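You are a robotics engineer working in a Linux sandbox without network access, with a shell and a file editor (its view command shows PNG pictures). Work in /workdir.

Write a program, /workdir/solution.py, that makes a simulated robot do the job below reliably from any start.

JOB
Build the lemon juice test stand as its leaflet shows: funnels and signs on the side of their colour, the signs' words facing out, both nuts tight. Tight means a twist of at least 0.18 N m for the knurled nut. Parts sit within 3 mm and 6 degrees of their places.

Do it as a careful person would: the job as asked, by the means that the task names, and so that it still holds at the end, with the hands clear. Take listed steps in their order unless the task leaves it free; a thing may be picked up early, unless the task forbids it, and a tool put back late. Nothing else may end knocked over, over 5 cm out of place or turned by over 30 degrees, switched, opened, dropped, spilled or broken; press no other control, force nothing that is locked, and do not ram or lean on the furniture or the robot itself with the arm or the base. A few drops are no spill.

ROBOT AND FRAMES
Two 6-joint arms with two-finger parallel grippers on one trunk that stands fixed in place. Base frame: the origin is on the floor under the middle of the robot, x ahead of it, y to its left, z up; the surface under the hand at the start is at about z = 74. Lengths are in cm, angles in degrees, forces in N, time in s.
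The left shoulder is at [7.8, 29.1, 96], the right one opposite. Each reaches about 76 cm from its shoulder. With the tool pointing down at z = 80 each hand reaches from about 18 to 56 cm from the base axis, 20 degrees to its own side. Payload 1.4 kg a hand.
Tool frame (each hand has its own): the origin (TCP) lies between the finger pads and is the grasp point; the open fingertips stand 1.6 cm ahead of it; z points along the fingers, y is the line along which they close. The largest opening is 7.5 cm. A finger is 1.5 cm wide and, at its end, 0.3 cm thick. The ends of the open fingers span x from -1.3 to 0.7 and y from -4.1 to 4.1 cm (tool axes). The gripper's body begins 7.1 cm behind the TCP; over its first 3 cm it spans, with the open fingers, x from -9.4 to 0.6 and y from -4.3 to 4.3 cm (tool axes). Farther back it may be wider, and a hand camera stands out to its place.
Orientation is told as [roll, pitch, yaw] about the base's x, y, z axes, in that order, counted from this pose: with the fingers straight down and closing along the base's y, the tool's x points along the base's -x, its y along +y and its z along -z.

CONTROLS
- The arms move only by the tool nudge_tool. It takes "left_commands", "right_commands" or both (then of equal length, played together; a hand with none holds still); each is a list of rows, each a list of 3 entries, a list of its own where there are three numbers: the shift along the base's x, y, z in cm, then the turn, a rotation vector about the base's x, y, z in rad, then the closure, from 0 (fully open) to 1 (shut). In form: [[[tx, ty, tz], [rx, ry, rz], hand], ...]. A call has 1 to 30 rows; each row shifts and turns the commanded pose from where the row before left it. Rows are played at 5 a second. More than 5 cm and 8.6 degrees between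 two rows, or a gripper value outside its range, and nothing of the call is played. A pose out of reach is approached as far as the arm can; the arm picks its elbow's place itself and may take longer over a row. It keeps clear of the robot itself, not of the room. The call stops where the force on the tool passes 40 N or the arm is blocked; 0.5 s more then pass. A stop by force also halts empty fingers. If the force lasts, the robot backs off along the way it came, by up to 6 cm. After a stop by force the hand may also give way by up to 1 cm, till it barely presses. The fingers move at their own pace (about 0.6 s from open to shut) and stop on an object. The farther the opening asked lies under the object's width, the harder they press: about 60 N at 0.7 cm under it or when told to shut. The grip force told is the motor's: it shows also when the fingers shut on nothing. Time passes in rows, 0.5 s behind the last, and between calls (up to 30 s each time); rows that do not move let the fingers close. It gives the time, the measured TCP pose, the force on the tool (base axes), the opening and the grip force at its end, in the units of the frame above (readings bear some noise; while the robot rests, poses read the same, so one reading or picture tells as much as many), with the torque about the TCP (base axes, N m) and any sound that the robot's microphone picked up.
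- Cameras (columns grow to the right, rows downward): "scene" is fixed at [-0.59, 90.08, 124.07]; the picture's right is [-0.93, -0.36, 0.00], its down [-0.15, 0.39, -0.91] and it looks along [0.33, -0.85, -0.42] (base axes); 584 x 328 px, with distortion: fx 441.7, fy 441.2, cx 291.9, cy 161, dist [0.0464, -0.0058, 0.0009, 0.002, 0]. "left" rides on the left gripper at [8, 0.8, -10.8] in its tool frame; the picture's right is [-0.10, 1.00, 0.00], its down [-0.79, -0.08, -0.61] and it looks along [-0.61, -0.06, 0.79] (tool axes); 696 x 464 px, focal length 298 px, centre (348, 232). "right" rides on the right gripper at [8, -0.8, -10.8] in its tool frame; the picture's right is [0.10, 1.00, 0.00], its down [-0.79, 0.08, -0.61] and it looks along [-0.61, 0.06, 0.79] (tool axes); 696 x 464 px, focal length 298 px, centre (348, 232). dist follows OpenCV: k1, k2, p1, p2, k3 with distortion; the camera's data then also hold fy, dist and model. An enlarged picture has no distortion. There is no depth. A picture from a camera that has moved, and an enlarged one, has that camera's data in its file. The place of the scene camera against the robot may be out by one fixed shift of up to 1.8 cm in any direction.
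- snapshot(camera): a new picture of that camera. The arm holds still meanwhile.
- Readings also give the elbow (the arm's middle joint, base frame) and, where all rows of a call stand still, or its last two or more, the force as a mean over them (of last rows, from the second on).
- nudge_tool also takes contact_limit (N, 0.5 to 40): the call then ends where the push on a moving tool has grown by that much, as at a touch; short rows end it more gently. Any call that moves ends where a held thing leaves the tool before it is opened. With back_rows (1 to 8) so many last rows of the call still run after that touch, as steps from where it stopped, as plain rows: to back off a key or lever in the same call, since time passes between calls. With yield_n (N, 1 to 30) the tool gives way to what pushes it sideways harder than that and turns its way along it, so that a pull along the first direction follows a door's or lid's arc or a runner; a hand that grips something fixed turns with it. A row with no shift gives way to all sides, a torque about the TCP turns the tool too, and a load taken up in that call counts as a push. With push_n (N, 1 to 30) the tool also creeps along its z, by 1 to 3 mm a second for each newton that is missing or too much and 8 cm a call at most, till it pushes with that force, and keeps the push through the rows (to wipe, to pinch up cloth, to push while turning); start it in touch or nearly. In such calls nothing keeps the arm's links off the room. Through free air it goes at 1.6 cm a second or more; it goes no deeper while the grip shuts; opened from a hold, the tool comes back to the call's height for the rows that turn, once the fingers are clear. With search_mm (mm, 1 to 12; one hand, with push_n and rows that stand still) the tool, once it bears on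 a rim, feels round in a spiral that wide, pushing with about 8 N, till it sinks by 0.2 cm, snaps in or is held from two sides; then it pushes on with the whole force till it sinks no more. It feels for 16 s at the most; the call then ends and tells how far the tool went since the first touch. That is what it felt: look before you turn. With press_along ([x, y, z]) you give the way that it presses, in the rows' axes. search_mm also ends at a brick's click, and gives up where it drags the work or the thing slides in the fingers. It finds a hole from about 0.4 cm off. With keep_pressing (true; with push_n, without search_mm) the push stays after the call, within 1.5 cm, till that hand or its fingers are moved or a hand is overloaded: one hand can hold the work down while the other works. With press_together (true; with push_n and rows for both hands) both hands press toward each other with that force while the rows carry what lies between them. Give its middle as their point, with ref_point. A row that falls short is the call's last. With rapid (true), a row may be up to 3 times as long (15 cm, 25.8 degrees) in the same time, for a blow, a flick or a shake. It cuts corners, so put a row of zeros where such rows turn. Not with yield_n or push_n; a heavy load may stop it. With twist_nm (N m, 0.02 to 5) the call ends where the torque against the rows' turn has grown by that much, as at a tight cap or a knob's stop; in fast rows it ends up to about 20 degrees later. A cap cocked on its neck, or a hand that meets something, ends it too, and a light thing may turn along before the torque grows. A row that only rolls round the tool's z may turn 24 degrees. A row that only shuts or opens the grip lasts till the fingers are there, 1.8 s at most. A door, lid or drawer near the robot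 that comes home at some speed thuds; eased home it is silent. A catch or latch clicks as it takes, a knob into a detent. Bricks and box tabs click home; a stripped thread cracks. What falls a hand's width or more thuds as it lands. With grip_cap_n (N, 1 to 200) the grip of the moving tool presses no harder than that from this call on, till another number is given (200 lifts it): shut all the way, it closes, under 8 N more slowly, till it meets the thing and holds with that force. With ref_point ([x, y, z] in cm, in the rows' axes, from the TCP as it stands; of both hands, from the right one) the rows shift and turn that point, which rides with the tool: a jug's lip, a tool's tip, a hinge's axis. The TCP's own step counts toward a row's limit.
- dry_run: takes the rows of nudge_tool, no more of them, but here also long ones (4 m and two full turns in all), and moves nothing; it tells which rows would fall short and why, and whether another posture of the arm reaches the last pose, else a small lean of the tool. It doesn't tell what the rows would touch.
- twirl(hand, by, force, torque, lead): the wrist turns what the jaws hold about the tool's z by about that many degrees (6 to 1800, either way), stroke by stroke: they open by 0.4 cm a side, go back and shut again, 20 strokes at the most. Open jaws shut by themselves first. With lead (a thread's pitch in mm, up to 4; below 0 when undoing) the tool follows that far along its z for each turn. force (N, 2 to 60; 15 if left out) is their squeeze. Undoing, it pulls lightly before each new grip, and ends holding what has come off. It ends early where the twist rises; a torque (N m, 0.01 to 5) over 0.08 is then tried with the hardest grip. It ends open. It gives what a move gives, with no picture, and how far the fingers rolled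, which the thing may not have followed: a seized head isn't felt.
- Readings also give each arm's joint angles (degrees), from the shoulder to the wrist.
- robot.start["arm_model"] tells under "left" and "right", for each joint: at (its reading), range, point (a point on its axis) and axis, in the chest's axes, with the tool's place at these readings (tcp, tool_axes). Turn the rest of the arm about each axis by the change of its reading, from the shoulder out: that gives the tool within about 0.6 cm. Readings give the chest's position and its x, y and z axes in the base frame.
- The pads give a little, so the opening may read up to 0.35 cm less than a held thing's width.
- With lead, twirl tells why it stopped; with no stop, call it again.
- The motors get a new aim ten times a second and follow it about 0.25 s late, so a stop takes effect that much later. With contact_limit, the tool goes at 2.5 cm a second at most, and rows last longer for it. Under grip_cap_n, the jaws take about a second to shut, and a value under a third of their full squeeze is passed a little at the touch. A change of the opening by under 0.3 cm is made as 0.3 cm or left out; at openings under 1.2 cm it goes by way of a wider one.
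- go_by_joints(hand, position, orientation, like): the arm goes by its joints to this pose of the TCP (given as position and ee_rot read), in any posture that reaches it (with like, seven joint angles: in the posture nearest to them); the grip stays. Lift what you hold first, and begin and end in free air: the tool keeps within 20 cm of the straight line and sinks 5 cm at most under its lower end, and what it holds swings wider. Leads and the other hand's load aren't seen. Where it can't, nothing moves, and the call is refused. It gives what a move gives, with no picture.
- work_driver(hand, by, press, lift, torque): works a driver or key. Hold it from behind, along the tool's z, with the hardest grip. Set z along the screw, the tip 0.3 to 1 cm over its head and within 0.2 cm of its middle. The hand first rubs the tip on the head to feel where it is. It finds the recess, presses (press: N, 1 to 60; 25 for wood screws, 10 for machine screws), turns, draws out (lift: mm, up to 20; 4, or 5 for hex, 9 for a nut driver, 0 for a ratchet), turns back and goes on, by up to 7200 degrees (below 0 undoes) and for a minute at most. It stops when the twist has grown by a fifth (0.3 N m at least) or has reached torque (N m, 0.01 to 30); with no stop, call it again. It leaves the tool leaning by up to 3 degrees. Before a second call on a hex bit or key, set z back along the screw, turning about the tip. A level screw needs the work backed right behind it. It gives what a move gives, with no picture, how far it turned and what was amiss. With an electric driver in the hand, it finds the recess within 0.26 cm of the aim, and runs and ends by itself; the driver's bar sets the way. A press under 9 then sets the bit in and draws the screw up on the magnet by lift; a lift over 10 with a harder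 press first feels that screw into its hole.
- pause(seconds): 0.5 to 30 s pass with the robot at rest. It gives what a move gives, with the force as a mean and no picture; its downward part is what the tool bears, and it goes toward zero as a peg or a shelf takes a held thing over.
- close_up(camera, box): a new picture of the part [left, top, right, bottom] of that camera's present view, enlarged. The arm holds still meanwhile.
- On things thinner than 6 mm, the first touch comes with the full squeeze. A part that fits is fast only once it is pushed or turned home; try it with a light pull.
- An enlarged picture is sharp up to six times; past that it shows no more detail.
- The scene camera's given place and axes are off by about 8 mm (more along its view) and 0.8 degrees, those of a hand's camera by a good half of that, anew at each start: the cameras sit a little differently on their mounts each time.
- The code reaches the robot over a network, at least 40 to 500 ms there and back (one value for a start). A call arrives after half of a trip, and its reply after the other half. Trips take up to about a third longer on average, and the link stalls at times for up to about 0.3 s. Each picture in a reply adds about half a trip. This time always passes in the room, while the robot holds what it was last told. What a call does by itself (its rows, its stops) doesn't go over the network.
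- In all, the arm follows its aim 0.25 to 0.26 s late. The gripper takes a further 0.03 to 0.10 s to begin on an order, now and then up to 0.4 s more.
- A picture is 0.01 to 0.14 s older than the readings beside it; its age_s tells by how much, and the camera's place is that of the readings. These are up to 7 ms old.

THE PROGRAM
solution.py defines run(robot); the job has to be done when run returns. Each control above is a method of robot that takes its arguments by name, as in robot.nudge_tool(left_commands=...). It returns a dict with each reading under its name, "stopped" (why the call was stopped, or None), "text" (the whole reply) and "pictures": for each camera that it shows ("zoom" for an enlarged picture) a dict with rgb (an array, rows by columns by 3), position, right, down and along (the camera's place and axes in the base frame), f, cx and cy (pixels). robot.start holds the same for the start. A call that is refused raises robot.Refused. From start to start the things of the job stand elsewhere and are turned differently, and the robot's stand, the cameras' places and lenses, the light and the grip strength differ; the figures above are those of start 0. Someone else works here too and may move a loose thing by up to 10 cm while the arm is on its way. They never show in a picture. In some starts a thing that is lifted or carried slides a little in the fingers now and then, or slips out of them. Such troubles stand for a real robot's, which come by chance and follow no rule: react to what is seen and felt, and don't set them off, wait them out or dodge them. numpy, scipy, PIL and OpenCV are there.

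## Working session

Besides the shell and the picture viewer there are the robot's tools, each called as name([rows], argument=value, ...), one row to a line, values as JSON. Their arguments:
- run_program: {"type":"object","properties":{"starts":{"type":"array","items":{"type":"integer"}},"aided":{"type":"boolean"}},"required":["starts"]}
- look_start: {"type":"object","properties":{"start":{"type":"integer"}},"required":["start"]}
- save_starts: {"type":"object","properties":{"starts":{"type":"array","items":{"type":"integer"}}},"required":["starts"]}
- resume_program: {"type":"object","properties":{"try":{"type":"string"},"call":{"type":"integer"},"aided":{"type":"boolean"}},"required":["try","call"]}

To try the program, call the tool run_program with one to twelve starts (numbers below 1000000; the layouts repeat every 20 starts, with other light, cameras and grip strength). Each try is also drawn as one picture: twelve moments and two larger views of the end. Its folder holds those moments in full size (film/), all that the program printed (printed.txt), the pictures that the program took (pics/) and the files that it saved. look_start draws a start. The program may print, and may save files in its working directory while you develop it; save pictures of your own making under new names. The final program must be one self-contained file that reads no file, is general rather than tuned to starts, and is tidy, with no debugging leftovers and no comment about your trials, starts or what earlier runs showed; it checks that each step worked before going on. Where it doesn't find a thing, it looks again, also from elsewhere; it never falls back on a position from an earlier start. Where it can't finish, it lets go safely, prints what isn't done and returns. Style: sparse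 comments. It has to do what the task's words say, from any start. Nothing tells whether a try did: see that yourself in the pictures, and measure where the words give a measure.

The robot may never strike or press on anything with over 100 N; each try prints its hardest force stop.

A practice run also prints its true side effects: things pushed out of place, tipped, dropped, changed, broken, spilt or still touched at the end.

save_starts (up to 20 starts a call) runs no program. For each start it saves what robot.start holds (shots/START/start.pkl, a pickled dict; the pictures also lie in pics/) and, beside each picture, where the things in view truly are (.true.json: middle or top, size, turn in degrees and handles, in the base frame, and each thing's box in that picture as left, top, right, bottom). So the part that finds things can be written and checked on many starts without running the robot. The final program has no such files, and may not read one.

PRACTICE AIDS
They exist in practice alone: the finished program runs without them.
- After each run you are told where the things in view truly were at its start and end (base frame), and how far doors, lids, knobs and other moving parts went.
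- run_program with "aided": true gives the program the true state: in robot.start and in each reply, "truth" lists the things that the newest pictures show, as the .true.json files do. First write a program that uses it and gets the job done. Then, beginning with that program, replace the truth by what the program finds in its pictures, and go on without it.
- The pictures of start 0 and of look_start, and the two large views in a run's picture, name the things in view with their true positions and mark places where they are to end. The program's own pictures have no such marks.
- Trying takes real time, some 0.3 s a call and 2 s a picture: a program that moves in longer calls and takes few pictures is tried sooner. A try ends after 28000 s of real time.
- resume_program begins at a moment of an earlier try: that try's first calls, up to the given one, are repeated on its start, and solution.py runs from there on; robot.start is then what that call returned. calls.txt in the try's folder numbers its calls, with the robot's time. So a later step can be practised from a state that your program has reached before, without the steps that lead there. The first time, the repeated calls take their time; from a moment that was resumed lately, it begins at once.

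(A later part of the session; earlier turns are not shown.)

```bash
cd /workdir && cat src/g_find.py src/h_plan.py src/i_survey.py
```

```text
# ---------------------------------------------------------------- finding things by colour

ANY = 9.0
# Ranges of log red/green, log blue/green and log green, each less that of the table's wood.
COLOURS = dict(
    table=((-0.05, 0.07), (-0.12, 0.07), (-ANY, ANY)),
    red=((0.35, ANY), (-0.15, ANY), (-ANY, ANY)),
    blue=((-ANY, -0.3), (0.45, ANY), (-ANY, ANY)),
    cone=((-ANY, -0.03), (-ANY, -0.4), (-ANY, ANY)),
    nut=((-0.12, 0.45), (-ANY, -0.14), (-ANY, ANY)),
    bridge=((0.03, 0.26), (0.02, 0.28), (-1.3, -0.15)),
    post=((0.08, 0.32), (-0.12, 0.24), (-ANY, -0.5)),
    sieve=((-0.27, -0.1), (0.2, 0.45), (-0.9, ANY)),
    slab=((-0.27, -0.1), (0.2, 0.45), (-0.9, ANY)),
    glass=((-0.24, -0.025), (0.05, 0.4), (-0.8, ANY)))
RACK_SIGNS, RACK_POSTS = (4.4, -3.15, 1.4), (3.6, 2.65, 0.4)


def likeness(tint, colour):
    low, high = np.array(COLOURS[colour], np.float32).T
    return np.clip(0.5 + (np.minimum(tint - low, high - tint) / np.float32([0.03, 0.04, 0.2])).min(-1), 0, 1)


def wood_of(views):
    points = grid(np.arange(36, 62, 1.5), np.arange(-42, 52, 1.5), [TABLE])
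    tints = []
    for view in views:
        uv = view.project(points)
        tints.append(chroma(sample(view.rgb, uv[view.inside(uv) & view.sees(points, view.hands, 0.5)])))
    return np.median(np.vstack(tints), 0)


def uncovered(view, solids, area=None):
    """1 where the picture shows none of the solids, none of the hands and nothing beyond the area."""
    mask = np.ones(view.rgb.shape[:2], np.uint8)
    if area:
        v, u = np.indices(mask.shape)
        rays = np.dstack([u - view.centre[0], v - view.centre[1], np.full(u.shape, view.f)]) @ view.pose[:3, :3].T
        x, y, _ = (view.eye + rays * (TABLE - view.eye[2]) / np.minimum(rays[..., 2:], -1)).transpose(2, 0, 1)
        mask[(x < area[0]) | (x > area[1]) | (y < area[2]) | (y > area[3])] = 0
    for solid, T in view.hands + solids:
        corners = apply(T, solid.corners)
        if apply(view.inverse, corners)[:, 2].max() > 1:
            cv2.fillConvexPoly(mask, cv2.convexHull(view.project(corners).round().astype(np.int32)), 0)
    mask[[0, -1]] = mask[:, [0, -1]] = 0
    return cv2.erode(mask, np.ones((5, 5))).astype(np.float32)


class Poll:
    """Asks the views that have a point in sight whether they see a colour there."""

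    def __init__(self, views, colour, solids, area=None):
        self.views, self.maps = views, []
        for view in views:
            mask = uncovered(view, solids, area)
            self.maps.append(np.dstack([likeness(chroma(view.smooth()) - view.arm.wood, colour) * mask, mask]))

    def __call__(self, points):
        """The share of the views that do, and the number of views."""
        both = sum(sample(m, np.clip(v.project(points), -9, 999)) for v, m in zip(self.views, self.maps))
        return both[..., 0] / (both[..., 1] + 0.05), both[..., 1]

    def share(self, points):
        share, seen = self(points)
        return (share * seen).sum() / seen.sum() if seen.sum() >= 3 else np.nan


def peaks(poll, spots, area, solids, count, apart):
    """The likeliest places (score, x, y) in an area for a thing with these spots of colour."""
    xs, ys = np.arange(area[0], area[1], 0.5), np.arange(area[2], area[3], 0.5)
    cells = grid(xs, ys, [TABLE])
    likely = poll(cells[:, None] + spots[::len(spots) // 3 + 1])[0].mean(1) > 0.15
    score = np.zeros(len(cells))
    if likely.any():
        share, seen = poll(cells[likely, None] + spots)
        score[likely] = (share.mean(1) - 0.5 * share.std(1)) * (seen.mean(1) > 0.7)
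    for solid, T in solids:
        score[solid.distance(apply(inv(T), cells + [0, 0, 1])) < 0.6] = 0
    score = ndimage.gaussian_filter(score.reshape(len(xs), len(ys)), 1).ravel()
    found = []
    for _ in range(count):
        near = norm(cells - cells[score.argmax()]) < apart
        top = np.maximum(score - 0.85 * score.max(), 0) * near + 1e-12
        found.append((score.max(), *(top @ cells[:, :2] / top.sum())))
        score[near] = 0
    return found


def best_views(views, shape, pose, solids, count):
    def worth(view):
        points = apply(pose, shape.outline(apply(inv(pose), view.eye))[::3, :3])
        seen = view.inside(view.project(points)) & view.sees(points, view.hands + solids)
        return seen.mean() ** 3 * view.scale(pose[:3, 3])
    return sorted(views, key=worth, reverse=True)[:count]


def tab_yaw(poll, pose):
    yaws = np.arange(0, 360, 3.0)
    tab = grid((-0.4, 0.4), (-5.0, -5.8), [4.9])
    share, body = (poll(apply(standing(*pose[:3, 3], yaws), tab * [wide, 1, 1]))[0] for wide in (1, 4))
    return yaws[ndimage.gaussian_filter1d(share.mean(1) - 0.4 * body.mean(1), 1.5, mode="wrap").argmax()]


def find_bridge(views, area, solids):
    xs, ys = np.arange(area[0], area[1], 0.4), np.arange(area[2], area[3], 0.4)
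    cells = grid(xs, ys, [TABLE + BRIDGE_TOP])
    share, _ = Poll(views, "bridge", solids)(cells)
    labels, count = ndimage.label(ndimage.binary_opening(share.reshape(len(xs), len(ys)) > 0.5, iterations=2))
    labels, _ = ndimage.label(ndimage.binary_dilation(labels, iterations=5))
    inside = labels.ravel() * (share > 0.5)
    if not count or np.bincount(inside)[1:].max() < 300:
        return None
    points = cells[inside == np.bincount(inside)[1:].argmax() + 1, :2]
    middle, size, angle = cv2.minAreaRect(points.astype(np.float32))
    guess = standing(*middle, TABLE, angle + 90 * (size[1] > size[0]))
    fit = Fit(SHAPES["bridge"], guess, [0.5, 0.5, 0.05, 0, 0, 2], best_views(views, SHAPES["bridge"], guess, solids, 3), solids)
    return fit.pose if fit.match > 0.25 else None


def find_rack(views, area, solids):
    spots = grid([0], (-1.5, 0, 1.5), (3.0, 5.6))
    found = [peaks(Poll(views, colour, solids), spots, area, solids, 3, 5) for colour in ("red", "blue")]
    best = None
    for red, blue in itertools.product(*found):
        between = np.subtract(blue[1:], red[1:])
        if min(red[0], blue[0]) > 0.15 and abs(norm(between) - 2 * RACK_SIGNS[0]) < 2.5:
            guess = standing(*np.add(red[1:], blue[1:]) / 2, TABLE, np.degrees(np.arctan2(*between[::-1])))
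            guess = guess @ shift(y=-RACK_SIGNS[1])
            shape = joined(("rack", np.zeros(3)), *((kind, T[:3, 3]) for kind, _, T in rack_seats()))
            fit = Fit(shape, guess, [0.6, 0.8, 0.05, 0, 0, 5], best_views(views, shape, guess, solids, 4), solids)
            if fit.match > (best.match if best else 0.2):
                best = fit
    return best and best.pose


def rack_seats():
    return [(kind, colour, shift(s * x, y, z))
            for kind, colours, (x, y, z) in (("sign", ("red", "blue"), RACK_SIGNS), ("post", (None, None), RACK_POSTS))
            for s, colour in zip((-1, 1), colours)]


def find_table(views):
    """The table's bounds: front, back, right and left."""
    xs, ys = np.arange(10, 115, 0.5), np.arange(-80, 85, 0.5)
    share, _ = Poll(views, "table", [])(grid(xs, ys, [TABLE]))
    wood = ndimage.binary_opening(share.reshape(len(xs), len(ys)) > 0.45, iterations=2)
    rows, columns = xs[wood.sum(1) > 50], ys[wood.sum(0) > 30]
    return rows.min(), rows.max(), columns.min(), columns.max()


def find_leaflet(views, slab):
    """The leaflet's stand, found by its white lower edge on the wood."""
    solids = Part("slab", slab).solids()
    paper, wood = Poll(views, "slab", solids), Poll(views, "table", solids)
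    rim = [(y, 0.6) for y in range(-20, 21, 4)] + [(y, up) for y in (-20.3, 20.3) for up in (3, 6)]
    beside = [(y, -0.7) for y in range(-20, 21, 4)] + [(y, up) for y in (-22, 22) for up in (0.5, 2, 4)]
    rim, beside = (np.array([on_leaflet(*place) for place in places]) for places in (rim, beside))
    best = grid(slab[0, 3] + np.arange(6, 32), slab[1, 3] + np.arange(-24, 25, 2), np.arange(-24, 25, 4))
    for _ in range(2):
        poses = standing(best[:, 0], best[:, 1], TABLE, best[:, 2])
        score = paper(apply(poses, rim))[0].mean(1) + wood(apply(poses, beside))[0].mean(1)
        best = best[score.argmax()] + grid(np.arange(-1, 1.1, 0.25), np.arange(-3, 3.1, 0.5), np.arange(-4, 5))
    guess, shape = poses[score.argmax()], SHAPES["leaflet"]
    say('leaflet', score.max()) #dev
    return Fit(shape, guess, [0.4, 0.7, 0.1, 0, 0.7, 1], best_views(views, shape, guess, solids, 4), solids).pose


def find_loose(views, part, area, table, solids, count=1):
    """Poses at which upright parts like this one stand on the table."""
    shape, poses = part.shape, []
    poll = Poll(views, part.colour, solids, table if part.kind == "glass" else None)
    for score, x, y in peaks(poll, shape.spots, area, solids, count + 2, 1.6 * shape.radius):
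        guess = standing(x, y)
        if part.kind == "funnel":
            guess = standing(x, y, TABLE, tab_yaw(poll, guess))
        spread = [0.35, 0.35, 0.03, 0, 0, dict(funnel=4, cone=10).get(part.kind, 0)]
        fit = Fit(shape, guess, spread, best_views(views, shape, guess, solids, 3), solids)
        say('      cand', part.name, round(score, 2), round(fit.match, 2), round(fit.weakest, 2), fit.count, fit.pose[:2, 3]) #dev
        if score > 0.35 and fit.match > 0.27 and score + fit.match > 0.85:
            poses.append((score + fit.match, fit.pose))
    return [pose for _, pose in sorted(poses, key=lambda found: -found[0])[:count]]


# ---------------------------------------------------------------- choosing grasps

TILTS = (-30, -15, 0, 7, 14, 21, 28, 35, 42, 49, 56, 63)
BACK_OFF, STAND_OFF = 4.0, 9.0
AIR = (shift(*np.transpose([(31, 0, 101), (37, 0, 105)]))[:, None] @ np.block([
    [Rotation.random(2500, random_state=0).as_matrix(), np.zeros((2500, 3, 1))],
    [np.zeros((2500, 1, 3)), np.ones((2500, 1, 1))]])).reshape(-1, 4, 4)


class Grasp:
    """A tool pose in a part's frame, the opening to come with, and the width between the pads."""

    def __init__(self, pose, opening, width, cost=0.0):
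        self.pose, self.opening, self.width, self.cost = pose, opening, width, cost


def pinch(x, y, tips, depth, heading, tilt):
    """The tool pose with the fingertips down at the height tips, and their last stretch centred on x, y."""
    face = grid(np.arange(-3, 0.61, 0.05), [0], np.arange(-1, 1.61, 0.05))
    face = apply(pointing(0, tilt), face[face[:, 0] >= finger_back(face[:, 2])])
    low = face[:, 2].min()
    ahead = face[face[:, 2] < low + depth, 0].mean() if tilt else 0.0
    return standing(x, y, tips, heading) @ shift(-ahead, 0, -low) @ pointing(0, tilt)


def make_grasps():
    def family(places, tips, depth, opening, width, cost=0.0, tilts=TILTS, best=None):
        level = {tilt: pinch(0, 0, tips, depth, 0, tilt) for tilt in tilts}
        return [Grasp(standing(x, y, 0, heading) @ level[tilt], opening, width, cost + (best is not None) * max(0, (best or 0) - tilt) / 10)
                for x, y, heading in places for tilt in tilts]

    def centred(step, first=0):
        return [(0, 0, heading) for heading in range(first, 360, step)]

    rim = [(4.08 * np.sin(np.radians(a)), -4.08 * np.cos(np.radians(a)), a + side)
           for a in range(45, 316, 15) for side in (0, 180)]
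    along = [(x, 0, heading) for x in (-1.6, 0, 1.6) for heading in (0, 180)]
    by_foot = [Grasp(shift(z=4.6) @ turn(Y, 180) @ g.pose, g.opening, g.width)
               for g in family(along, 3.1, 1.5, 2.2, 0.4, tilts=(0, 21, 42, 49))]
    return dict(
        sign=family(centred(180, 90), 2.3, 1.8, 7.5, 5.6) + family(centred(180), 2.7, 1.8, 2.2, 0.4, 1.5) + by_foot,
        glass=family(centred(15), 4.8, 1.8, 6.4, 4.3) + family(centred(15), 6.3, 1.3, 6.4, 4.35, 2.0, (56, 63, 67)),
        post=family(centred(90), 7.5, 1.8, 3.8, 1.8),
        bridge=family(centred(180, 90), 0.3, 0.9, 7.5, 6.9, tilts=TILTS[2:]),
        nut=family(centred(15), 0.3, 1.2, 4.4, 2.55),
        funnel=family(rim, 4.55, 0.8, 2.2, 0.45, 1.0) + family([(0, -5.4, 90), (0, -5.4, 270)], 4.0, 1.4, 3.2, 1.4, best=35),
        sieve=family(centred(90), 1.6, 1.4, 3.2, 1.36),
        cone=family(centred(30, 15), 1.15, 1.0, 6.6, 4.65))


def make_peeks():
    """Poses, in a cone's frame, for an empty hand whose camera is to see its underside."""
    mount, found = nominal_mount(0), []
    for heading, slant, roll in itertools.product(range(0, 360, 45), (10, 28), range(0, 360, 45)):
        camera = turn(Z, heading) @ turn(X, slant) @ turn(Z, roll) @ shift(z=-18) @ turn(X, -22)
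        found.append(Grasp(camera @ inv(mount), FULL_OPENING, FULL_OPENING))
    return found


GRASPS, PEEKS = make_grasps(), make_peeks()


def effort(arm, tools, moves, easy_tilt=50):
    """How awkward these tool poses are, with the moves (lift, back) that go with them; inf where out of reach."""
    q = arm.joints(tools)
    room = leeway(q)
    able = room > 1
    for lift, back in moves:
        room[able] = np.minimum(room[able], leeway(arm.joints(shift(z=lift) @ tools[able] @ shift(z=-back))))
    tilt = 180 - lean_of(tools)
    cost = 4 / np.maximum(room, 1) + (tilt / easy_tilt) ** 2 + (q[..., 4] / 60) ** 2 + (q[..., 5] / 150) ** 2 + (q[..., 0] / 90) ** 4
    cost += (np.maximum(50 - q[..., 2], 0) / 11) ** 2
    return np.where(room > 1.5, cost, np.inf)


def passing_costs(givers, takers):
    """For each pair of grasps the cost of handing over from one to the other; inf where the hands would touch."""
    def gaps(holding, coming):
        balls = np.array([np.vstack([hand_balls(0, g.opening) - [0, 0, back, 0, 0] for back in (0, 1.5, 4, STAND_OFF)]) for g in coming])
        points = apply(np.array([g.pose for g in coming]), balls[..., :3])
        sizes = balls[..., 3] + 1.0 * (1 - balls[..., 4])
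        return np.array([np.min([solid.distance(apply(inv(T), points)) - sizes
                                 for solid, T in hand_solids(g.pose, g.width) + [(CAMERA, g.pose)]], (0, 2)) for g in holding])

    gap = np.minimum(gaps(givers, takers), gaps(takers, givers).T)
    facing = np.array([g.pose[:3, 2] for g in givers]) @ np.array([g.pose[:3, 2] for g in takers]).T
    return np.where(gap > 0.45, 5 + facing + 0.7 / np.maximum(gap, 0.1), np.inf)


def meeting(room, part, arm, grasp, offers):
    """A pose in the air at which one arm holds the part and the other has one of the offered poses at it."""
    poses, moves = AIR @ shift(z=-part.shape.height / 2), [(0, STAND_OFF)]
    cost = effort(arm, poses @ grasp.pose, moves, 120)
    poses, cost = poses[np.isfinite(cost)], cost[np.isfinite(cost)]
    cost = cost[:, None] + effort(arm.mate, poses[:, None] @ np.array([g.pose for g in offers]), moves, 120)
    for n, k in zip(*np.unravel_index(np.argsort(cost, axis=None)[:min(40, np.isfinite(cost).sum())], cost.shape)):
        gap, balls = 4, []
        for hand, g in ((arm, grasp), (arm.mate, offers[k])):
            q = hand.joints(poses[n] @ g.pose @ shift(z=[0, -STAND_OFF]))
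            gap = min(gap, room.clearance(hand, q, g.opening, without=[part]).min())
            balls.append(room.balls(hand, q[:1], g.opening))
        (a, size_a), (b, size_b) = balls
        apart, links = norm(a[0, :, None] - b[0]) - size_a[:, None] - size_b, len(LINK_SIZES)
        if gap > TRAVEL_GAP and min(apart[:links].min(), apart[:, :links].min()) > 3:
            return poses[n], offers[k]
    return None


class Planner:
    """Seeks the easiest way to take a part to one of the goals, by way of the table or the other hand if need be.

    A hold is an arm with a grasp; cost rates each hold at each pose: the part's own, the goals and the stops."""

    def __init__(self, room, part, goals):
        self.room, self.part, self.holder = room, part, room.holder(part)
        self.grasps = list(GRASPS[part.kind])
        if self.holder:
            self.grasps.append(Grasp(inv(self.holder.load[1]), self.holder.grasp.opening, self.holder.grasp.width))
        self.held, self.own = np.array([g.pose for g in self.grasps]), np.array([g.cost for g in self.grasps])
        self.moves, self.checked, self.meetings = [(lift_for(part), 0), (0, BACK_OFF)], set(), {}
        self.poses, self.first_stop = np.array([part.pose, *goals]), 1 + len(goals)
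        self.poses[0, 2, 3] = max(part.pose[2, 3], TABLE)
        self.cost = self.rate(self.poses)
        self.passing = np.full((2, len(self.grasps), len(self.grasps)), np.inf)

    def rate(self, poses):
        tools = poses[:, None] @ self.held
        cost = np.stack([effort(arm, tools, self.moves) + self.own / 2 for arm in self.room.arms], 1)
        for arm, tool in self.part.setbacks:
            near = (norm(tools[..., :3, 3] - tool[:3, 3]) < 3) & ((tools[..., :3, :3] * tool[:3, :3]).sum((-1, -2)) > 2.95)
            cost[:, self.room.arms.index(arm)] += 3 * near
        return cost

    def cheapest(self, changes):
        """The best series of steps (how, pose's index, arm, grasp), each but the last leading to a new hold."""
        cost, count = self.cost, len(self.grasps)
        have = cost[0].copy()
        if self.holder:
            have[:] = np.inf
            have[self.room.arms.index(self.holder), -1] = 0
        trails = {hold: [] if self.holder else [("pick", 0, *hold)] for hold in np.ndindex(have.shape)}
        best = np.inf, []
        for left in range(changes, -1, -1):
            total = have + cost[1:self.first_stop]
            n, a, g = np.unravel_index(total.argmin(), total.shape)
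            if total[n, a, g] < best[0]:
                best = total[n, a, g], trails[a, g] + [("seat", n + 1, a, g)]
            if not left:
                return best
            put = (have + cost).reshape(len(cost), -1)
            put[:self.first_stop] = np.inf
            by_table, by_air = put.min(1)[:, None, None] + cost + 3, (have[:, :, None] + self.passing)[::-1]
            further = {}
            for a, g in trails:
                n, giver = by_table[:, a, g].argmin(), by_air[a, :, g].argmin()
                if by_table[n, a, g] < by_air[a, giver, g]:
                    before = divmod(put[n].argmin(), count)
                    further[a, g] = trails[before] + [("table", n, *before), ("pick", n, a, g)]
                else:
                    further[a, g] = trails[1 - a, giver] + [("air", giver, a, g)]
            have, trails = np.minimum(by_table.min(0), by_air.min(1)), further
            have[:, len(GRASPS[self.part.kind]):] = np.inf

    def holds_up(self, how, n, a, g):
        """Strikes what would touch something in this step; tells if there was nothing new to check."""
        arm = self.room.arms[a]
        if how == "air":
            if (n, a, g) not in self.meetings:
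                self.meetings[n, a, g] = meeting(self.room, self.part, arm.mate, self.grasps[n], [self.grasps[g]])
            if self.meetings[n, a, g] is None:
                self.passing[1 - a, n, g] = np.inf
            return self.meetings[n, a, g] is not None
        if (n, a) in self.checked:
            return True
        self.checked.add((n, a))
        least = np.where(np.arange(len(self.grasps)) < len(GRASPS[self.part.kind]), 0.85, 0.5)
        for opening in {grasp.opening for grasp in self.grasps}:
            for lift, back in [(0, 0)] + self.moves:
                which = np.flatnonzero(np.isfinite(self.cost[n, a]) & [grasp.opening == opening for grasp in self.grasps])
                if len(which):
                    q = arm.joints(shift(z=lift) @ self.poses[n] @ self.held[which] @ shift(z=-back))
                    self.cost[n, a, which[self.room.clearance(arm, q, opening, without=[self.part]) < least[which]]] = np.inf
        return False

    def search(self, changes):
        while True:
            total, steps = self.cheapest(changes)
            if all([self.holds_up(*step) for step in steps]):
                return total, steps

    def steps(self):
        """A list of (how, arm, grasp, the part's pose)."""
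        if self.part.kind == "nut":
            self.cost[1:] += (180 - lean_of(self.poses[1:, None] @ self.held))[:, None] / 4
        total, steps = self.search(0)
        stops = free_poses(self.room, self.part) if total > 5 and self.part.kind != "sign" else []
        if stops:
            self.poses, self.cost = np.vstack([self.poses, stops]), np.vstack([self.cost, self.rate(np.array(stops))])
            total, steps = self.search(2)
        if total > (8 if self.part.kind == "sign" else 100):
            self.passing[:] = passing_costs(self.grasps, self.grasps)
            total, steps = self.search(4)
        if not steps:
            raise NoWay(f"no grasp gets the {self.part.name} to its place")
        self.total = total #dev
        return [(how, self.room.arms[a], self.grasps[g], self.meetings[n, a, g][0] if how == "air" else self.poses[n])
                for how, n, a, g in steps]


def lift_for(part):
    return dict(sign=3.0, post=3.6).get(part.kind, max(2.5, DEPTH[part.kind] + 1.4))


def turned(pose, period, step=15):
    return [pose @ turn(Z, angle) for angle in np.arange(0, 360, period or step)]


def free_poses(room, part, margin=2.2, keep_out=(), count=14):
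    """Free places on the table for a part, well spread, in many headings."""
    front, _, right, left = room.table
    places = grid(np.arange(max(front, 22), 60, 1.5), np.arange(right, left, 1.5), [TABLE])
    yaws = np.arange(0, 360, 15) + yaw_of(part.pose)
    long = part.kind == "bridge"
    outline = grid(np.arange(-14, 15, 2), (-2.8, 0, 2.8), [0]) if long else ring(part.shape.radius, 0, 12)
    outline = np.vstack([outline, np.zeros(3)])
    poses = standing(*places.T[:, :, None], yaws[:12] if long else yaws[:1]).reshape(-1, 4, 4)
    points = apply(poses, outline)
    gap = np.minimum(points[..., 0] - front + 1.0, np.minimum(points[..., 1] - right, left - points[..., 1]) - 3).min(1)
    for solid, T in room.solids([part]) + room.fixtures + list(keep_out):
        points[..., 2] = np.clip(apply(T, solid.corners)[:, 2].mean(), TABLE, TABLE + 5)
        gap = np.minimum(gap, solid.distance(apply(inv(T), points)).min(1))
    poses, gap = poses[gap > margin], gap[gap > margin]
    worth = np.minimum(gap, 5) - 0.15 * np.abs(poses[:, 0, 3] - 35) - 0.06 * np.abs(poses[:, 1, 3])
    found = []
    while len(found) < count * (4 if long else 1) and np.isfinite(worth).any():
        found.append(poses[worth.argmax()])
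        d = step_to(found[-1], poses)
        worth[(norm(d[:, :2]) < 6) & (np.abs(d[:, 5]) < 20)] = -np.inf
    return [T for pose in found for T in turned(pose, 180 * long)]
# ---------------------------------------------------------------- the first look round

LOOSE = (("funnel", "red", 1), ("funnel", "blue", 1), ("cone", None, 2), ("sieve", None, 2), ("nut", None, 2), ("glass", None, 2))


def look_from(room, x, y, z, tilt):
    """Both hands go to a place high over the table, mirrored, and take a picture."""
    send({arm: arm.with_lead(arm.timed([arm.joints(shift(x, y * arm.side, z) @ pointing(0, tilt))], 3)) for arm in room.arms})
    return [room.look(arm) for arm in room.arms]


def calibrate_on_slab(room):
    views, sightings = [], []

    def add(view):
        views.append(view)
        fit = slab_in(view)
        if fit:
            sightings.append((view, view.inverse @ fit.pose))

    for count, place in enumerate(((25, 27, 107, 0), (33, 25, 109, 25), (30, 18, 108, 12), (36, 20, 104, 20))):
        if count < 2 or len(sightings) < 2:
            for view in look_from(room, *place):
                add(view)
    if not sightings:
        raise Trouble("the slab is nowhere to be seen")
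    slab = calibrate(room.arms, sightings, {})
    room.fixtures.append((block((slab[0, 3] + 4, 120), (-70, 70), (60, 108)), np.eye(4)))
    for arm in room.arms:
        room.park(arm.mate)
        for q in telling_postures(room, arm, slab, 7):
            room.travel(arm, q)
            add(room.look(arm))
    room.park(room.arms[1])
    own = {arm: [view for view in views if view.arm is arm] for arm in room.arms}
    slab = calibrate(room.arms, sightings, {arm: fingers_in(own[arm]) for arm in room.arms})
    say('calibrated', len(sightings), slab[:2, 3], yaw_of(slab), [a.errors for a in room.arms]) #dev
    for view in views:
        tool = view.arm.tool_at(view.posture)
        view.set_pose(tool @ view.arm.camera_mount())
        view.hands = hand_solids(tool, FULL_OPENING)
    for arm in room.arms:
        arm.wood = wood_of(own[arm])
    return slab, views


def take_stock(room, slab, views):
    """Lists the parts that the views show; gives the fixtures, and tells if no part is missing."""
    room.table = front, back, right, left = find_table(views)
    area, top = (front + 0.5, min(back, front + 58), right + 1, left - 1), (front + 1, back - 1, right + 1, left - 1)
    room.parts = [Part("slab", slab)]
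    walls = [(block((14, 130), ys, (60, 170)), np.eye(4)) for ys in ((right - 30, right), (left, left + 30))]
    leaflet = [(Solid(SHAPES["leaflet"].solids[0].corners * 1.04), find_leaflet(views, slab) @ shift(-0.5, 0, -0.3))]
    bridge = find_bridge(views, area, room.solids() + leaflet)
    if bridge is not None:
        room.parts.append(Part("bridge", bridge))
    for kind, colour, count in LOOSE:
        if kind == "sieve":
            rack = find_rack(views, area, room.solids() + leaflet)
            if rack is not None:
                room.parts += [Part("rack", rack)] + [Part(k, rack @ T, c) for k, c, T in rack_seats()]
        poses = find_loose(views, Part(kind, None, colour), area, top, room.solids() + leaflet, count)
        room.parts += [Part(kind, pose, colour) for pose in poses]
    return walls + leaflet, len(room.parts) == 17


def survey(room):
    slab, views = calibrate_on_slab(room)
    rounds = (((-24, 18, 100, 0), (-24, 40, 100, 0), (-14, 38, 102, 14)), ((-30, 30, 102, -10), (-12, 20, 104, 25), (-10, 42, 104, 35)))
    for places in rounds:
        for ahead, y, z, tilt in places:
            views += look_from(room, np.clip(slab[0, 3] + ahead, 25, 42), y, z, tilt)
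        fixtures, complete = take_stock(room, slab, views)
        if complete:
            break
    room.fixtures = fixtures
    say('stock', np.array(room.table), [(p.name, p.pose[:2, 3], round(float(yaw_of(p.pose)))) for p in room.parts]) #dev
```

```bash
cd /workdir && cat src/j_hands.py
```

```text
# ---------------------------------------------------------------- taking and placing

GRIP_FORCE = dict(sign=25, glass=14, post=30, bridge=30, nut=25, funnel=30, sieve=25, cone=20)
# How far a part is inside what takes it.
DEPTH = dict(sign=1.0, glass=0.7, post=1.6, bridge=2.2, nut=0.4, funnel=2.4, sieve=1.0, cone=2.8)
# For each try at a seat: how far to aim beyond it, as the camera looks, and how far to swing the part's ends.
ASIDE = ((0.05, 0), (0.07, 0), (0.18, 0), (0.05, 0), (-0.07, 0), (0.05, 0.1), (0.05, -0.1), (0.28, 0), (-0.17, 0))


def corners_of(part, pose=None):
    return apply(part.pose if pose is None else pose, np.vstack([s.corners for s in part.shape.solids]))


def in_the_way(room, *parts):
    held = [s for arm in room.arms if arm.load and arm.load[0] not in parts for s in arm.load[0].solids(arm.tool @ arm.load[1])]
    return room.solids(parts) + held


def fit_standing(room, part, views, sideways=0.3, turning=1.5):
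    spread = [sideways, sideways, 0.12, 0.4, 0.4, turning if part.shape.period else 0]
    fit = Fit(part.shape, upright(part.pose), spread, views, in_the_way(room, part))
    say('    see', part.name, round(fit.match, 2), round(fit.weakest, 2), fit.count, step_to(part.pose, fit.pose)) #dev
    return fit


def fit_held(room, arm, views, looseness=1.0):
    """Updates how the part lies in the hand, trying also whether it has slid."""
    part, held = arm.load
    tool, others = arm.tool, in_the_way(room, part)
    firm, slid = (Fit(part.shape, tool @ held, spread_in(tool, tool @ held, np.array(sigmas)), views, others)
                  for sigmas in (looseness * np.array([0.12, 0.04, 0.12, 0.8, 1.5, 0.8]), [0.5, 0.08, 0.6, 1.5, 4.5, 1.5]))
    fit = slid if slid.worth > firm.worth + 0.12 or not firm.good else firm
    say('    held', part.name, round(fit.match, 2), round(fit.weakest, 2), fit.count, step_to(held, inv(tool) @ fit.pose), 'SLID' * (fit is slid)) #dev
    if fit.good:
        arm.load = part, inv(tool) @ fit.pose
    return fit


def look_at_held(room, arm, looseness=1.0):
    return fit_held(room, arm, [room.look(arm, corners_of(arm.load[0], arm.tool @ arm.load[1]))], looseness)


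def close_on(arm, part, grasp, pose):
    held = inv(arm.tool) @ pose
    arm.grip(0, GRIP_FORCE[part.kind])
    say('    width', arm.width) #dev
    if not max(grasp.width - 0.6, 0.4 * grasp.width) < arm.width < grasp.width + 0.4:
        arm.grip(grasp.opening)
        arm.line(arm.tool @ shift(z=-BACK_OFF))
        raise Trouble(f"the fingers missed the {part.name}")
    arm.load, arm.grasp = (part, shift(y=-(held @ grasp.pose)[1, 3]) @ held), grasp


def find_again(room, arm, part):
    """Looks round the place where a part was last seen, from farther off each time."""
    x, y = part.pose[:2, 3]
    front, back, right, left = room.table
    top = front + 1, back - 1, right + 1, left - 1
    area = max(x - 15, front), min(x + 15, back), max(y - 15, right), min(y + 15, left)
    views, fixtures = [room.look(arm)], room.fixtures
    room.fixtures = fixtures + [(drum((13, 0), (13, part.shape.height)), standing(x, y))]
    try:
        q = room.viewpoints(arm, np.array([x, y, TABLE]), (28, 42))
        for bearing in (0, -40, 40):
            sight = np.array([x, y]) - (arm.tool_at(q) @ arm.mount)[:, :2, 3]
            turned_off = np.degrees(np.arctan2(sight[:, 1], sight[:, 0])) - bearing
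            room.travel(arm, q[(np.abs(turned_off) + 2 * np.abs(norm(sight) - 15)).argmin()])
            views.append(room.look(arm))
    finally:
        room.fixtures = fixtures
    solids = room.solids([part]) + fixtures[2:]
    fit = fit_standing(room, part, best_views(views, part.shape, part.pose, solids, 2), 0.5, 5)
    if fit.good:
        part.pose = upright(fit.pose)
        return
    poses = [find_bridge(views, area, solids)] if part.kind == "bridge" else find_loose(views, part, area, top, solids)
    if not poses or poses[0] is None:
        raise Trouble(f"the {part.name} is not to be found")
    part.pose, part.keyed = poses[0], False
    say('    found again', part.pose[:2, 3]) #dev


def pick(room, arm, part, grasp):
    """Takes the part and lifts it, unless a closer look calls for another plan."""
    room.park(arm.mate)
    arm.opening = grasp.opening
    room.travel(arm, arm.joints(part.pose @ grasp.pose @ shift(z=-BACK_OFF)))
    view = room.look(arm, np.vstack([corners_of(part, shift(d, d) @ part.pose) for d in (-0.7, 0.7)]))
    fit = fit_standing(room, part, [view], 0.4, 3 if part.keyed else dict(sieve=25, cone=9).get(part.kind, 3))
    if not fit.good:
        find_again(room, arm, part)
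        raise Trouble(f"the {part.name} was not where it had been")
    change = step_to(part.pose, fit.pose)
    part.pose = upright(fit.pose)
    if abs(change[5]) > 6 or norm(change[:3]) > 1.2:
        return
    tool = part.pose @ grasp.pose
    arm.follow(np.vstack([arm.straight(A, B) for A, B in ((arm.tool, tool @ shift(z=-3)), (tool @ shift(z=-3), tool))]), 1.0)
    say('    came', step_to(arm.tool, tool)) #dev
    arm.trim(tool, np.eye(4), 0.08, 4)
    for _ in range(2):
        if not -0.25 < arm.tool[2, 3] - tool[2, 3] < 0.15:
            arm.sink(arm.tool[2, 3] - tool[2, 3], np.eye(4))
            say('    sank', step_to(arm.tool, tool)) #dev
    close_on(arm, part, grasp, part.pose)
    look_at_held(room, arm)
    arm.line(shift(z=lift_for(part)) @ arm.tool)
    look_at_held(room, arm, 0.6)


def hand_over(room, part, taker, grasp, pose):
    giver = taker.mate
    room.park(taker)
    room.travel(giver, giver.joints(pose @ inv(giver.load[1])))
    look_at_held(room, giver, 0.7)
    pose, taker.opening = giver.tool @ giver.load[1], grasp.opening
    room.travel(taker, taker.joints(pose @ grasp.pose @ shift(z=-STAND_OFF)))
    for back, doubt in ((3.5, 0.5), (1.5, 0.15), (0, 0.1)):
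        view = room.look(taker, np.vstack([corners_of(part, shift(d, d, d) @ pose) for d in (-doubt, doubt)]))
        view.hands = hand_solids(taker.tool, taker.width) + hand_solids(pose @ inv(giver.load[1]), giver.width)
        fit = Fit(part.shape, pose, doubt * np.array([1, 1, 1, 4, 4, 4]), [view])
        say('    offered', round(fit.match, 2), round(fit.weakest, 2), fit.count, step_to(pose, fit.pose)) #dev
        if not fit.good and back > 1:
            taker.line(pose @ grasp.pose @ shift(z=-STAND_OFF))
            raise Trouble(f"the {part.name} can't be made out in the other hand")
        pose = fit.pose if fit.good else pose
        taker.line(pose @ grasp.pose @ shift(z=-back), 0.8)
        say('    came', step_to(taker.tool, pose @ grasp.pose @ shift(z=-back))) #dev
    close_on(taker, part, grasp, pose)
    giver.load = None
    giver.grip(giver.grasp.opening)
    giver.line(giver.tool @ shift(z=-STAND_OFF))
    look_at_held(room, taker, 1.5)


def read_socket(room, arm):
    """Shows the held cone's underside to the other hand: the ribs leave open how its square socket lies."""
    (part, held), viewer = arm.load, arm.mate
    found = meeting(room, part, arm, Grasp(inv(held), arm.grasp.opening, arm.grasp.width), PEEKS)
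    if not found:
        raise Trouble("the cone's underside can't be brought into view")
    pose, peek = found
    room.park(viewer)
    room.travel(arm, arm.joints(pose @ inv(held)))
    look_at_held(room, arm, 0.7)
    pose = arm.tool @ arm.load[1]
    room.travel(viewer, viewer.joints(pose @ peek.pose))
    view = room.look(viewer, np.vstack([corners_of(part, shift(d, d, d) @ pose) for d in (-1, 1)]))
    pose = Fit(part.shape, pose, [0.6, 0.6, 0.6, 2, 2, 2], [view]).pose
    matches = [Fit(SHAPES["socket"], pose @ turn(Z, yaw), [0.04] * 3 + [1.5] * 3, [view], search=False).match for yaw in (0, 30, 60)]
    say('    socket', np.array(matches)) #dev
    if max(matches) < sorted(matches)[1] + 0.2:
        raise Trouble("the cone's socket can't be made out")
    arm.load, part.keyed = (part, arm.load[1] @ turn(Z, 30 * np.argmax(matches))), True


def let_go(room, arm):
    part, held = arm.load
    arm.relax()
    part.pose = upright(arm.tool @ held)
    arm.load = None
    arm.grip(arm.grasp.opening)
    arm.line(arm.tool @ shift(z=-BACK_OFF))
    fit = fit_standing(room, part, [room.look(arm, corners_of(part))])
    if fit.good:
        part.pose = fit.pose
    else:
        find_again(room, arm, part)


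def fit_support(room, support, views, shape=None, apart=(), looseness=1.0):
    guess = upright(support.pose) if looseness >= 1 else support.pose
    fit = Fit(shape or support.shape, guess, np.array([0.25, 0.25, 0.2, 0.6, 0.6, 0.7]) * looseness, views,
              in_the_way(room, support, *apart))
    say('    base', support.name, round(fit.match, 2), round(fit.weakest, 2), fit.count, step_to(support.pose, fit.pose)) #dev
    if fit.good:
        support.pose = fit.pose
    return fit


def aim(room, arm, seat, yaw, looseness=0.3):
    """Looks at the held part and its seat together; gives the pose that the part is to have."""
    part, held = arm.load
    if part.kind == "bridge":
        posts = [seat.below("post", s) for s in (-1, 1)]
        views = [room.look(arm)] + [room.look(arm, apply(post.pose, ring(3, POST_TOP))) for post in posts]
        fit_held(room, arm, views, looseness)
        fit_support(room, seat.support, views, SHAPES["frame"], posts, max(looseness, 0.4))
        return seat.pose() @ turn(Z, yaw)
    views = [room.look(arm)] if seat.support.kind in ("slab", "bridge") else []
    views.append(room.look(arm, np.vstack([corners_of(part, arm.tool @ held), corners_of(part, seat.pose())])))
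    fit_held(room, arm, views[-1:], looseness)
    fit_support(room, seat.support, views, looseness=max(looseness, 0.4))
    return seat.pose() @ turn(Z, yaw)


def insert(room, arm, seat, goal):
    """Lowers the held part into its seat; after a miss it aims anew, and later a little aside."""
    part = arm.load[0]
    depth, yaw = DEPTH[part.kind], yaw_of(inv(seat.pose()) @ goal)
    radius, entered = part.shape.radius if part.shape.period else 0.1, min(0.4, depth / 2)

    def tool_for(height):
        return shift(z=height) @ goal @ inv(arm.load[1])

    def height():
        return (arm.tool @ arm.load[1])[2, 3] - goal[2, 3]

    def askew():
        return step_to(arm.tool @ arm.load[1], goal)[5] * bool(part.shape.period)

    def press_home():
        arm.line(moved(arm.tool @ arm.load[1], [0, 0, -height() - 0.2, 0, 0, askew()]) @ inv(arm.load[1]), 0.6, free=False)
        say('    down', step_to(goal, arm.tool @ arm.load[1])) #dev
        if height() > 0.15:
            arm.wiggle(3, arm.load[1])

    room.park(arm.mate)
    room.travel(arm, arm.joints(tool_for(depth + 1.4)))
    for attempt, (ahead, twist) in enumerate(ASIDE):
        if attempt % 3 == 0:
            arm.line(tool_for(depth + 1.4), 0.6, free=False)
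            goal = aim(room, arm, seat, yaw, 1.5)
        arm.line(tool_for(depth + 0.35), 0.8, free=not attempt)
        say('    came', step_to(goal, arm.tool @ arm.load[1])) #dev
        arm.trim(shift(z=depth) @ goal, arm.load[1], 0.07, 3, radius)
        goal = aim(room, arm, seat, yaw)
        sight = goal[:2, 3] - (arm.tool @ arm.mount)[:2, 3]
        target = moved(goal, [*ahead * sight / norm(sight), depth - 0.05, 0, 0, np.degrees(twist / max(radius, 2))])
        arm.trim(target, arm.load[1], radius=radius)
        arm.sink(height() - depth + 0.6, arm.load[1])
        say('    probe', depth, step_to(goal, arm.tool @ arm.load[1])) #dev
        if height() > depth - entered:
            arm.wiggle(2.5, arm.load[1])
            say('    wiggle', step_to(goal, arm.tool @ arm.load[1])) #dev
        if height() < depth - entered:
            press_home()
        goal = aim(room, arm, seat, yaw)
        say('    seen', step_to(goal, arm.tool @ arm.load[1])) #dev
        truth(part.kind) #dev
        if height() < min(0.3, depth / 2):
            if part.kind in ("funnel", "sieve") and abs(askew()) > 2:
                press_home()
            return
        arm.line(shift(z=depth + 0.8 - height()) @ arm.tool, 0.5, free=False)
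    raise Trouble(f"the {part.name} does not go in")


def set_down(room, arm, pose):
    room.park(arm.mate)
    room.travel(arm, arm.joints(shift(z=2.5) @ pose @ inv(arm.load[1])))
    look_at_held(room, arm, 0.7)
    arm.line(shift(z=0.3) @ pose @ inv(arm.load[1]), 0.7)
    arm.line(shift(z=-0.3) @ pose @ inv(arm.load[1]), 0.5, free=False)
    say('    set', step_to(pose, arm.tool @ arm.load[1])) #dev
    let_go(room, arm)


# ---------------------------------------------------------------- the nuts

PITCH, THREAD, NUT_OPENING, TIGHTENING = 0.1, 0.6, 5.4, 0.35


def widest_sweep(room, nut):
    """The arm, the hold and the headings with which a nut can be turned farthest at a stroke."""
    headings, options = np.arange(-140, 141, 10.0), []
    for arm, tilt in itertools.product(room.arms, range(0, 50, 7)):
        hold = pinch(0, 0, 0.55, 1.0, 0, tilt)
        able = np.ones(len(headings), bool)
        for height in (-THREAD, 3.0):
            q = arm.joints(standing(*nut.pose[:2, 3], nut.pose[2, 3] + height, headings) @ hold)
            able &= leeway(q) > 4
        able[able] = room.clearance(arm, q[able], NUT_OPENING, without=[nut]) > 1 if able.any() else False
        labels, count = ndimage.label(able)
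        for run in (headings[labels == k + 1] for k in range(count)):
            span = min(np.ptp(run), 180)
            options.append((span - 1.5 * tilt, arm, hold, run.mean() + span / 2, span))
    if not options or max(option[4] for option in options) < 30:
        raise NoWay("the nut is out of reach")
    return max(options, key=lambda option: option[0])[1:]


def swing(arm, nut, hold, start, end, speed, press=0.0, **options):
    """Swings the hand round the nut's axis; gives the heading reached and the reply."""
    headings = np.linspace(start, end, int(abs(end - start) / 4) + 2)
    heights = nut.pose[2, 3] + np.minimum(headings - start, 0) * PITCH / 360
    path = arm.timed(arm.joints(standing(*nut.pose[:2, 3], heights, headings) @ hold)[1:], speed)
    push = np.array([arm.bracing(np.array([0, 0, -press]), np.eye(4), q) for q in path])
    reply = arm.send(arm.with_lead(path) + push, **options)
    return end + wrap(yaw_of(arm.tool @ inv(hold)) - end), reply


def screw_on(room, seat):
    """Runs a nut down its stud stroke by stroke, then tightens it."""
    nut = seat.part
    arm, hold, start, span = widest_sweep(room, nut)

    def gap():
        views = [room.look(arm), room.look(arm, corners_of(nut))]
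        fit_support(room, seat.support, views)
        fit = fit_standing(room, nut, views[1:])
        if not fit.good:
            raise Trouble("the nut is not on its stud")
        nut.pose = upright(fit.pose)
        truth('nut') #dev
        return step_to(seat.pose(), nut.pose)[Z] + THREAD

    def come():
        arm.opening = NUT_OPENING
        room.travel(arm, arm.joints(standing(*nut.pose[:3, 3] + [0, 0, 3], start) @ hold))
        gap()
        arm.line(standing(*nut.pose[:3, 3], start) @ hold)

    def grip(force):
        for _ in range(3):
            arm.grip(0, force)
            if abs(arm.width - 2.4) < 0.3:
                return
            say('   MISSED', arm.width) #dev
            arm.grip(NUT_OPENING)
            arm.line(shift(z=3) @ arm.tool)
            come()
        raise Trouble("the fingers miss the nut")

    def stroke(left):
        """Turns the nut and swings back; tells if it met a stop."""
        force, speed = (28, 3) if left < 0.15 else (15, 5)
        grip(force)
        heading, reply = swing(arm, nut, hold, start, start - span, speed, 1.5 * (left > THREAD - 0.15), twist_nm=0.2)
        if not reply["stopped"]:
            idling.append(reply[arm.name + "_torque"][Z])
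        say('   stroke', round(start - heading), arm.width, reply[arm.name + '_torque']) #dev
        arm.relax()
        arm.grip(NUT_OPENING)
        nut.pose = shift(z=(heading - start) * PITCH / 360) @ nut.pose
        swing(arm, nut, hold, heading, start, 5)
        return bool(reply["stopped"])

    def tighten():
        """Turns in short steps till the wrist reads enough more than it did while the nut ran free."""
        grip(60)
        heading, torque = start, 0
        while torque < TIGHTENING and heading > start - span + 6:
            _, reply = swing(arm, nut, hold, heading, heading - 6, 1.5)
            heading -= 6
            torque = reply[arm.name + "_torque"][Z] - np.median(idling)
            say('   tighten', start - heading, round(torque, 2), arm.width); truth('nut') #dev
        arm.relax()
        arm.grip(NUT_OPENING)
        return torque >= TIGHTENING

    idling = [0.1]
    room.park(arm.mate)
    come()
    for count in range(int(360 * 10 / span)):
        if count % 3 == 0:
            left = gap()
            say('   gap', left) #dev
        if stroke(left - count % 3 * span * PITCH / 360) and gap() < 0.15:
            if tighten():
                arm.line(shift(z=3) @ arm.tool)
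                return
            swing(arm, nut, hold, yaw_of(arm.tool @ inv(hold)), start, 5)
    raise Trouble("the nut does not get tight")
```

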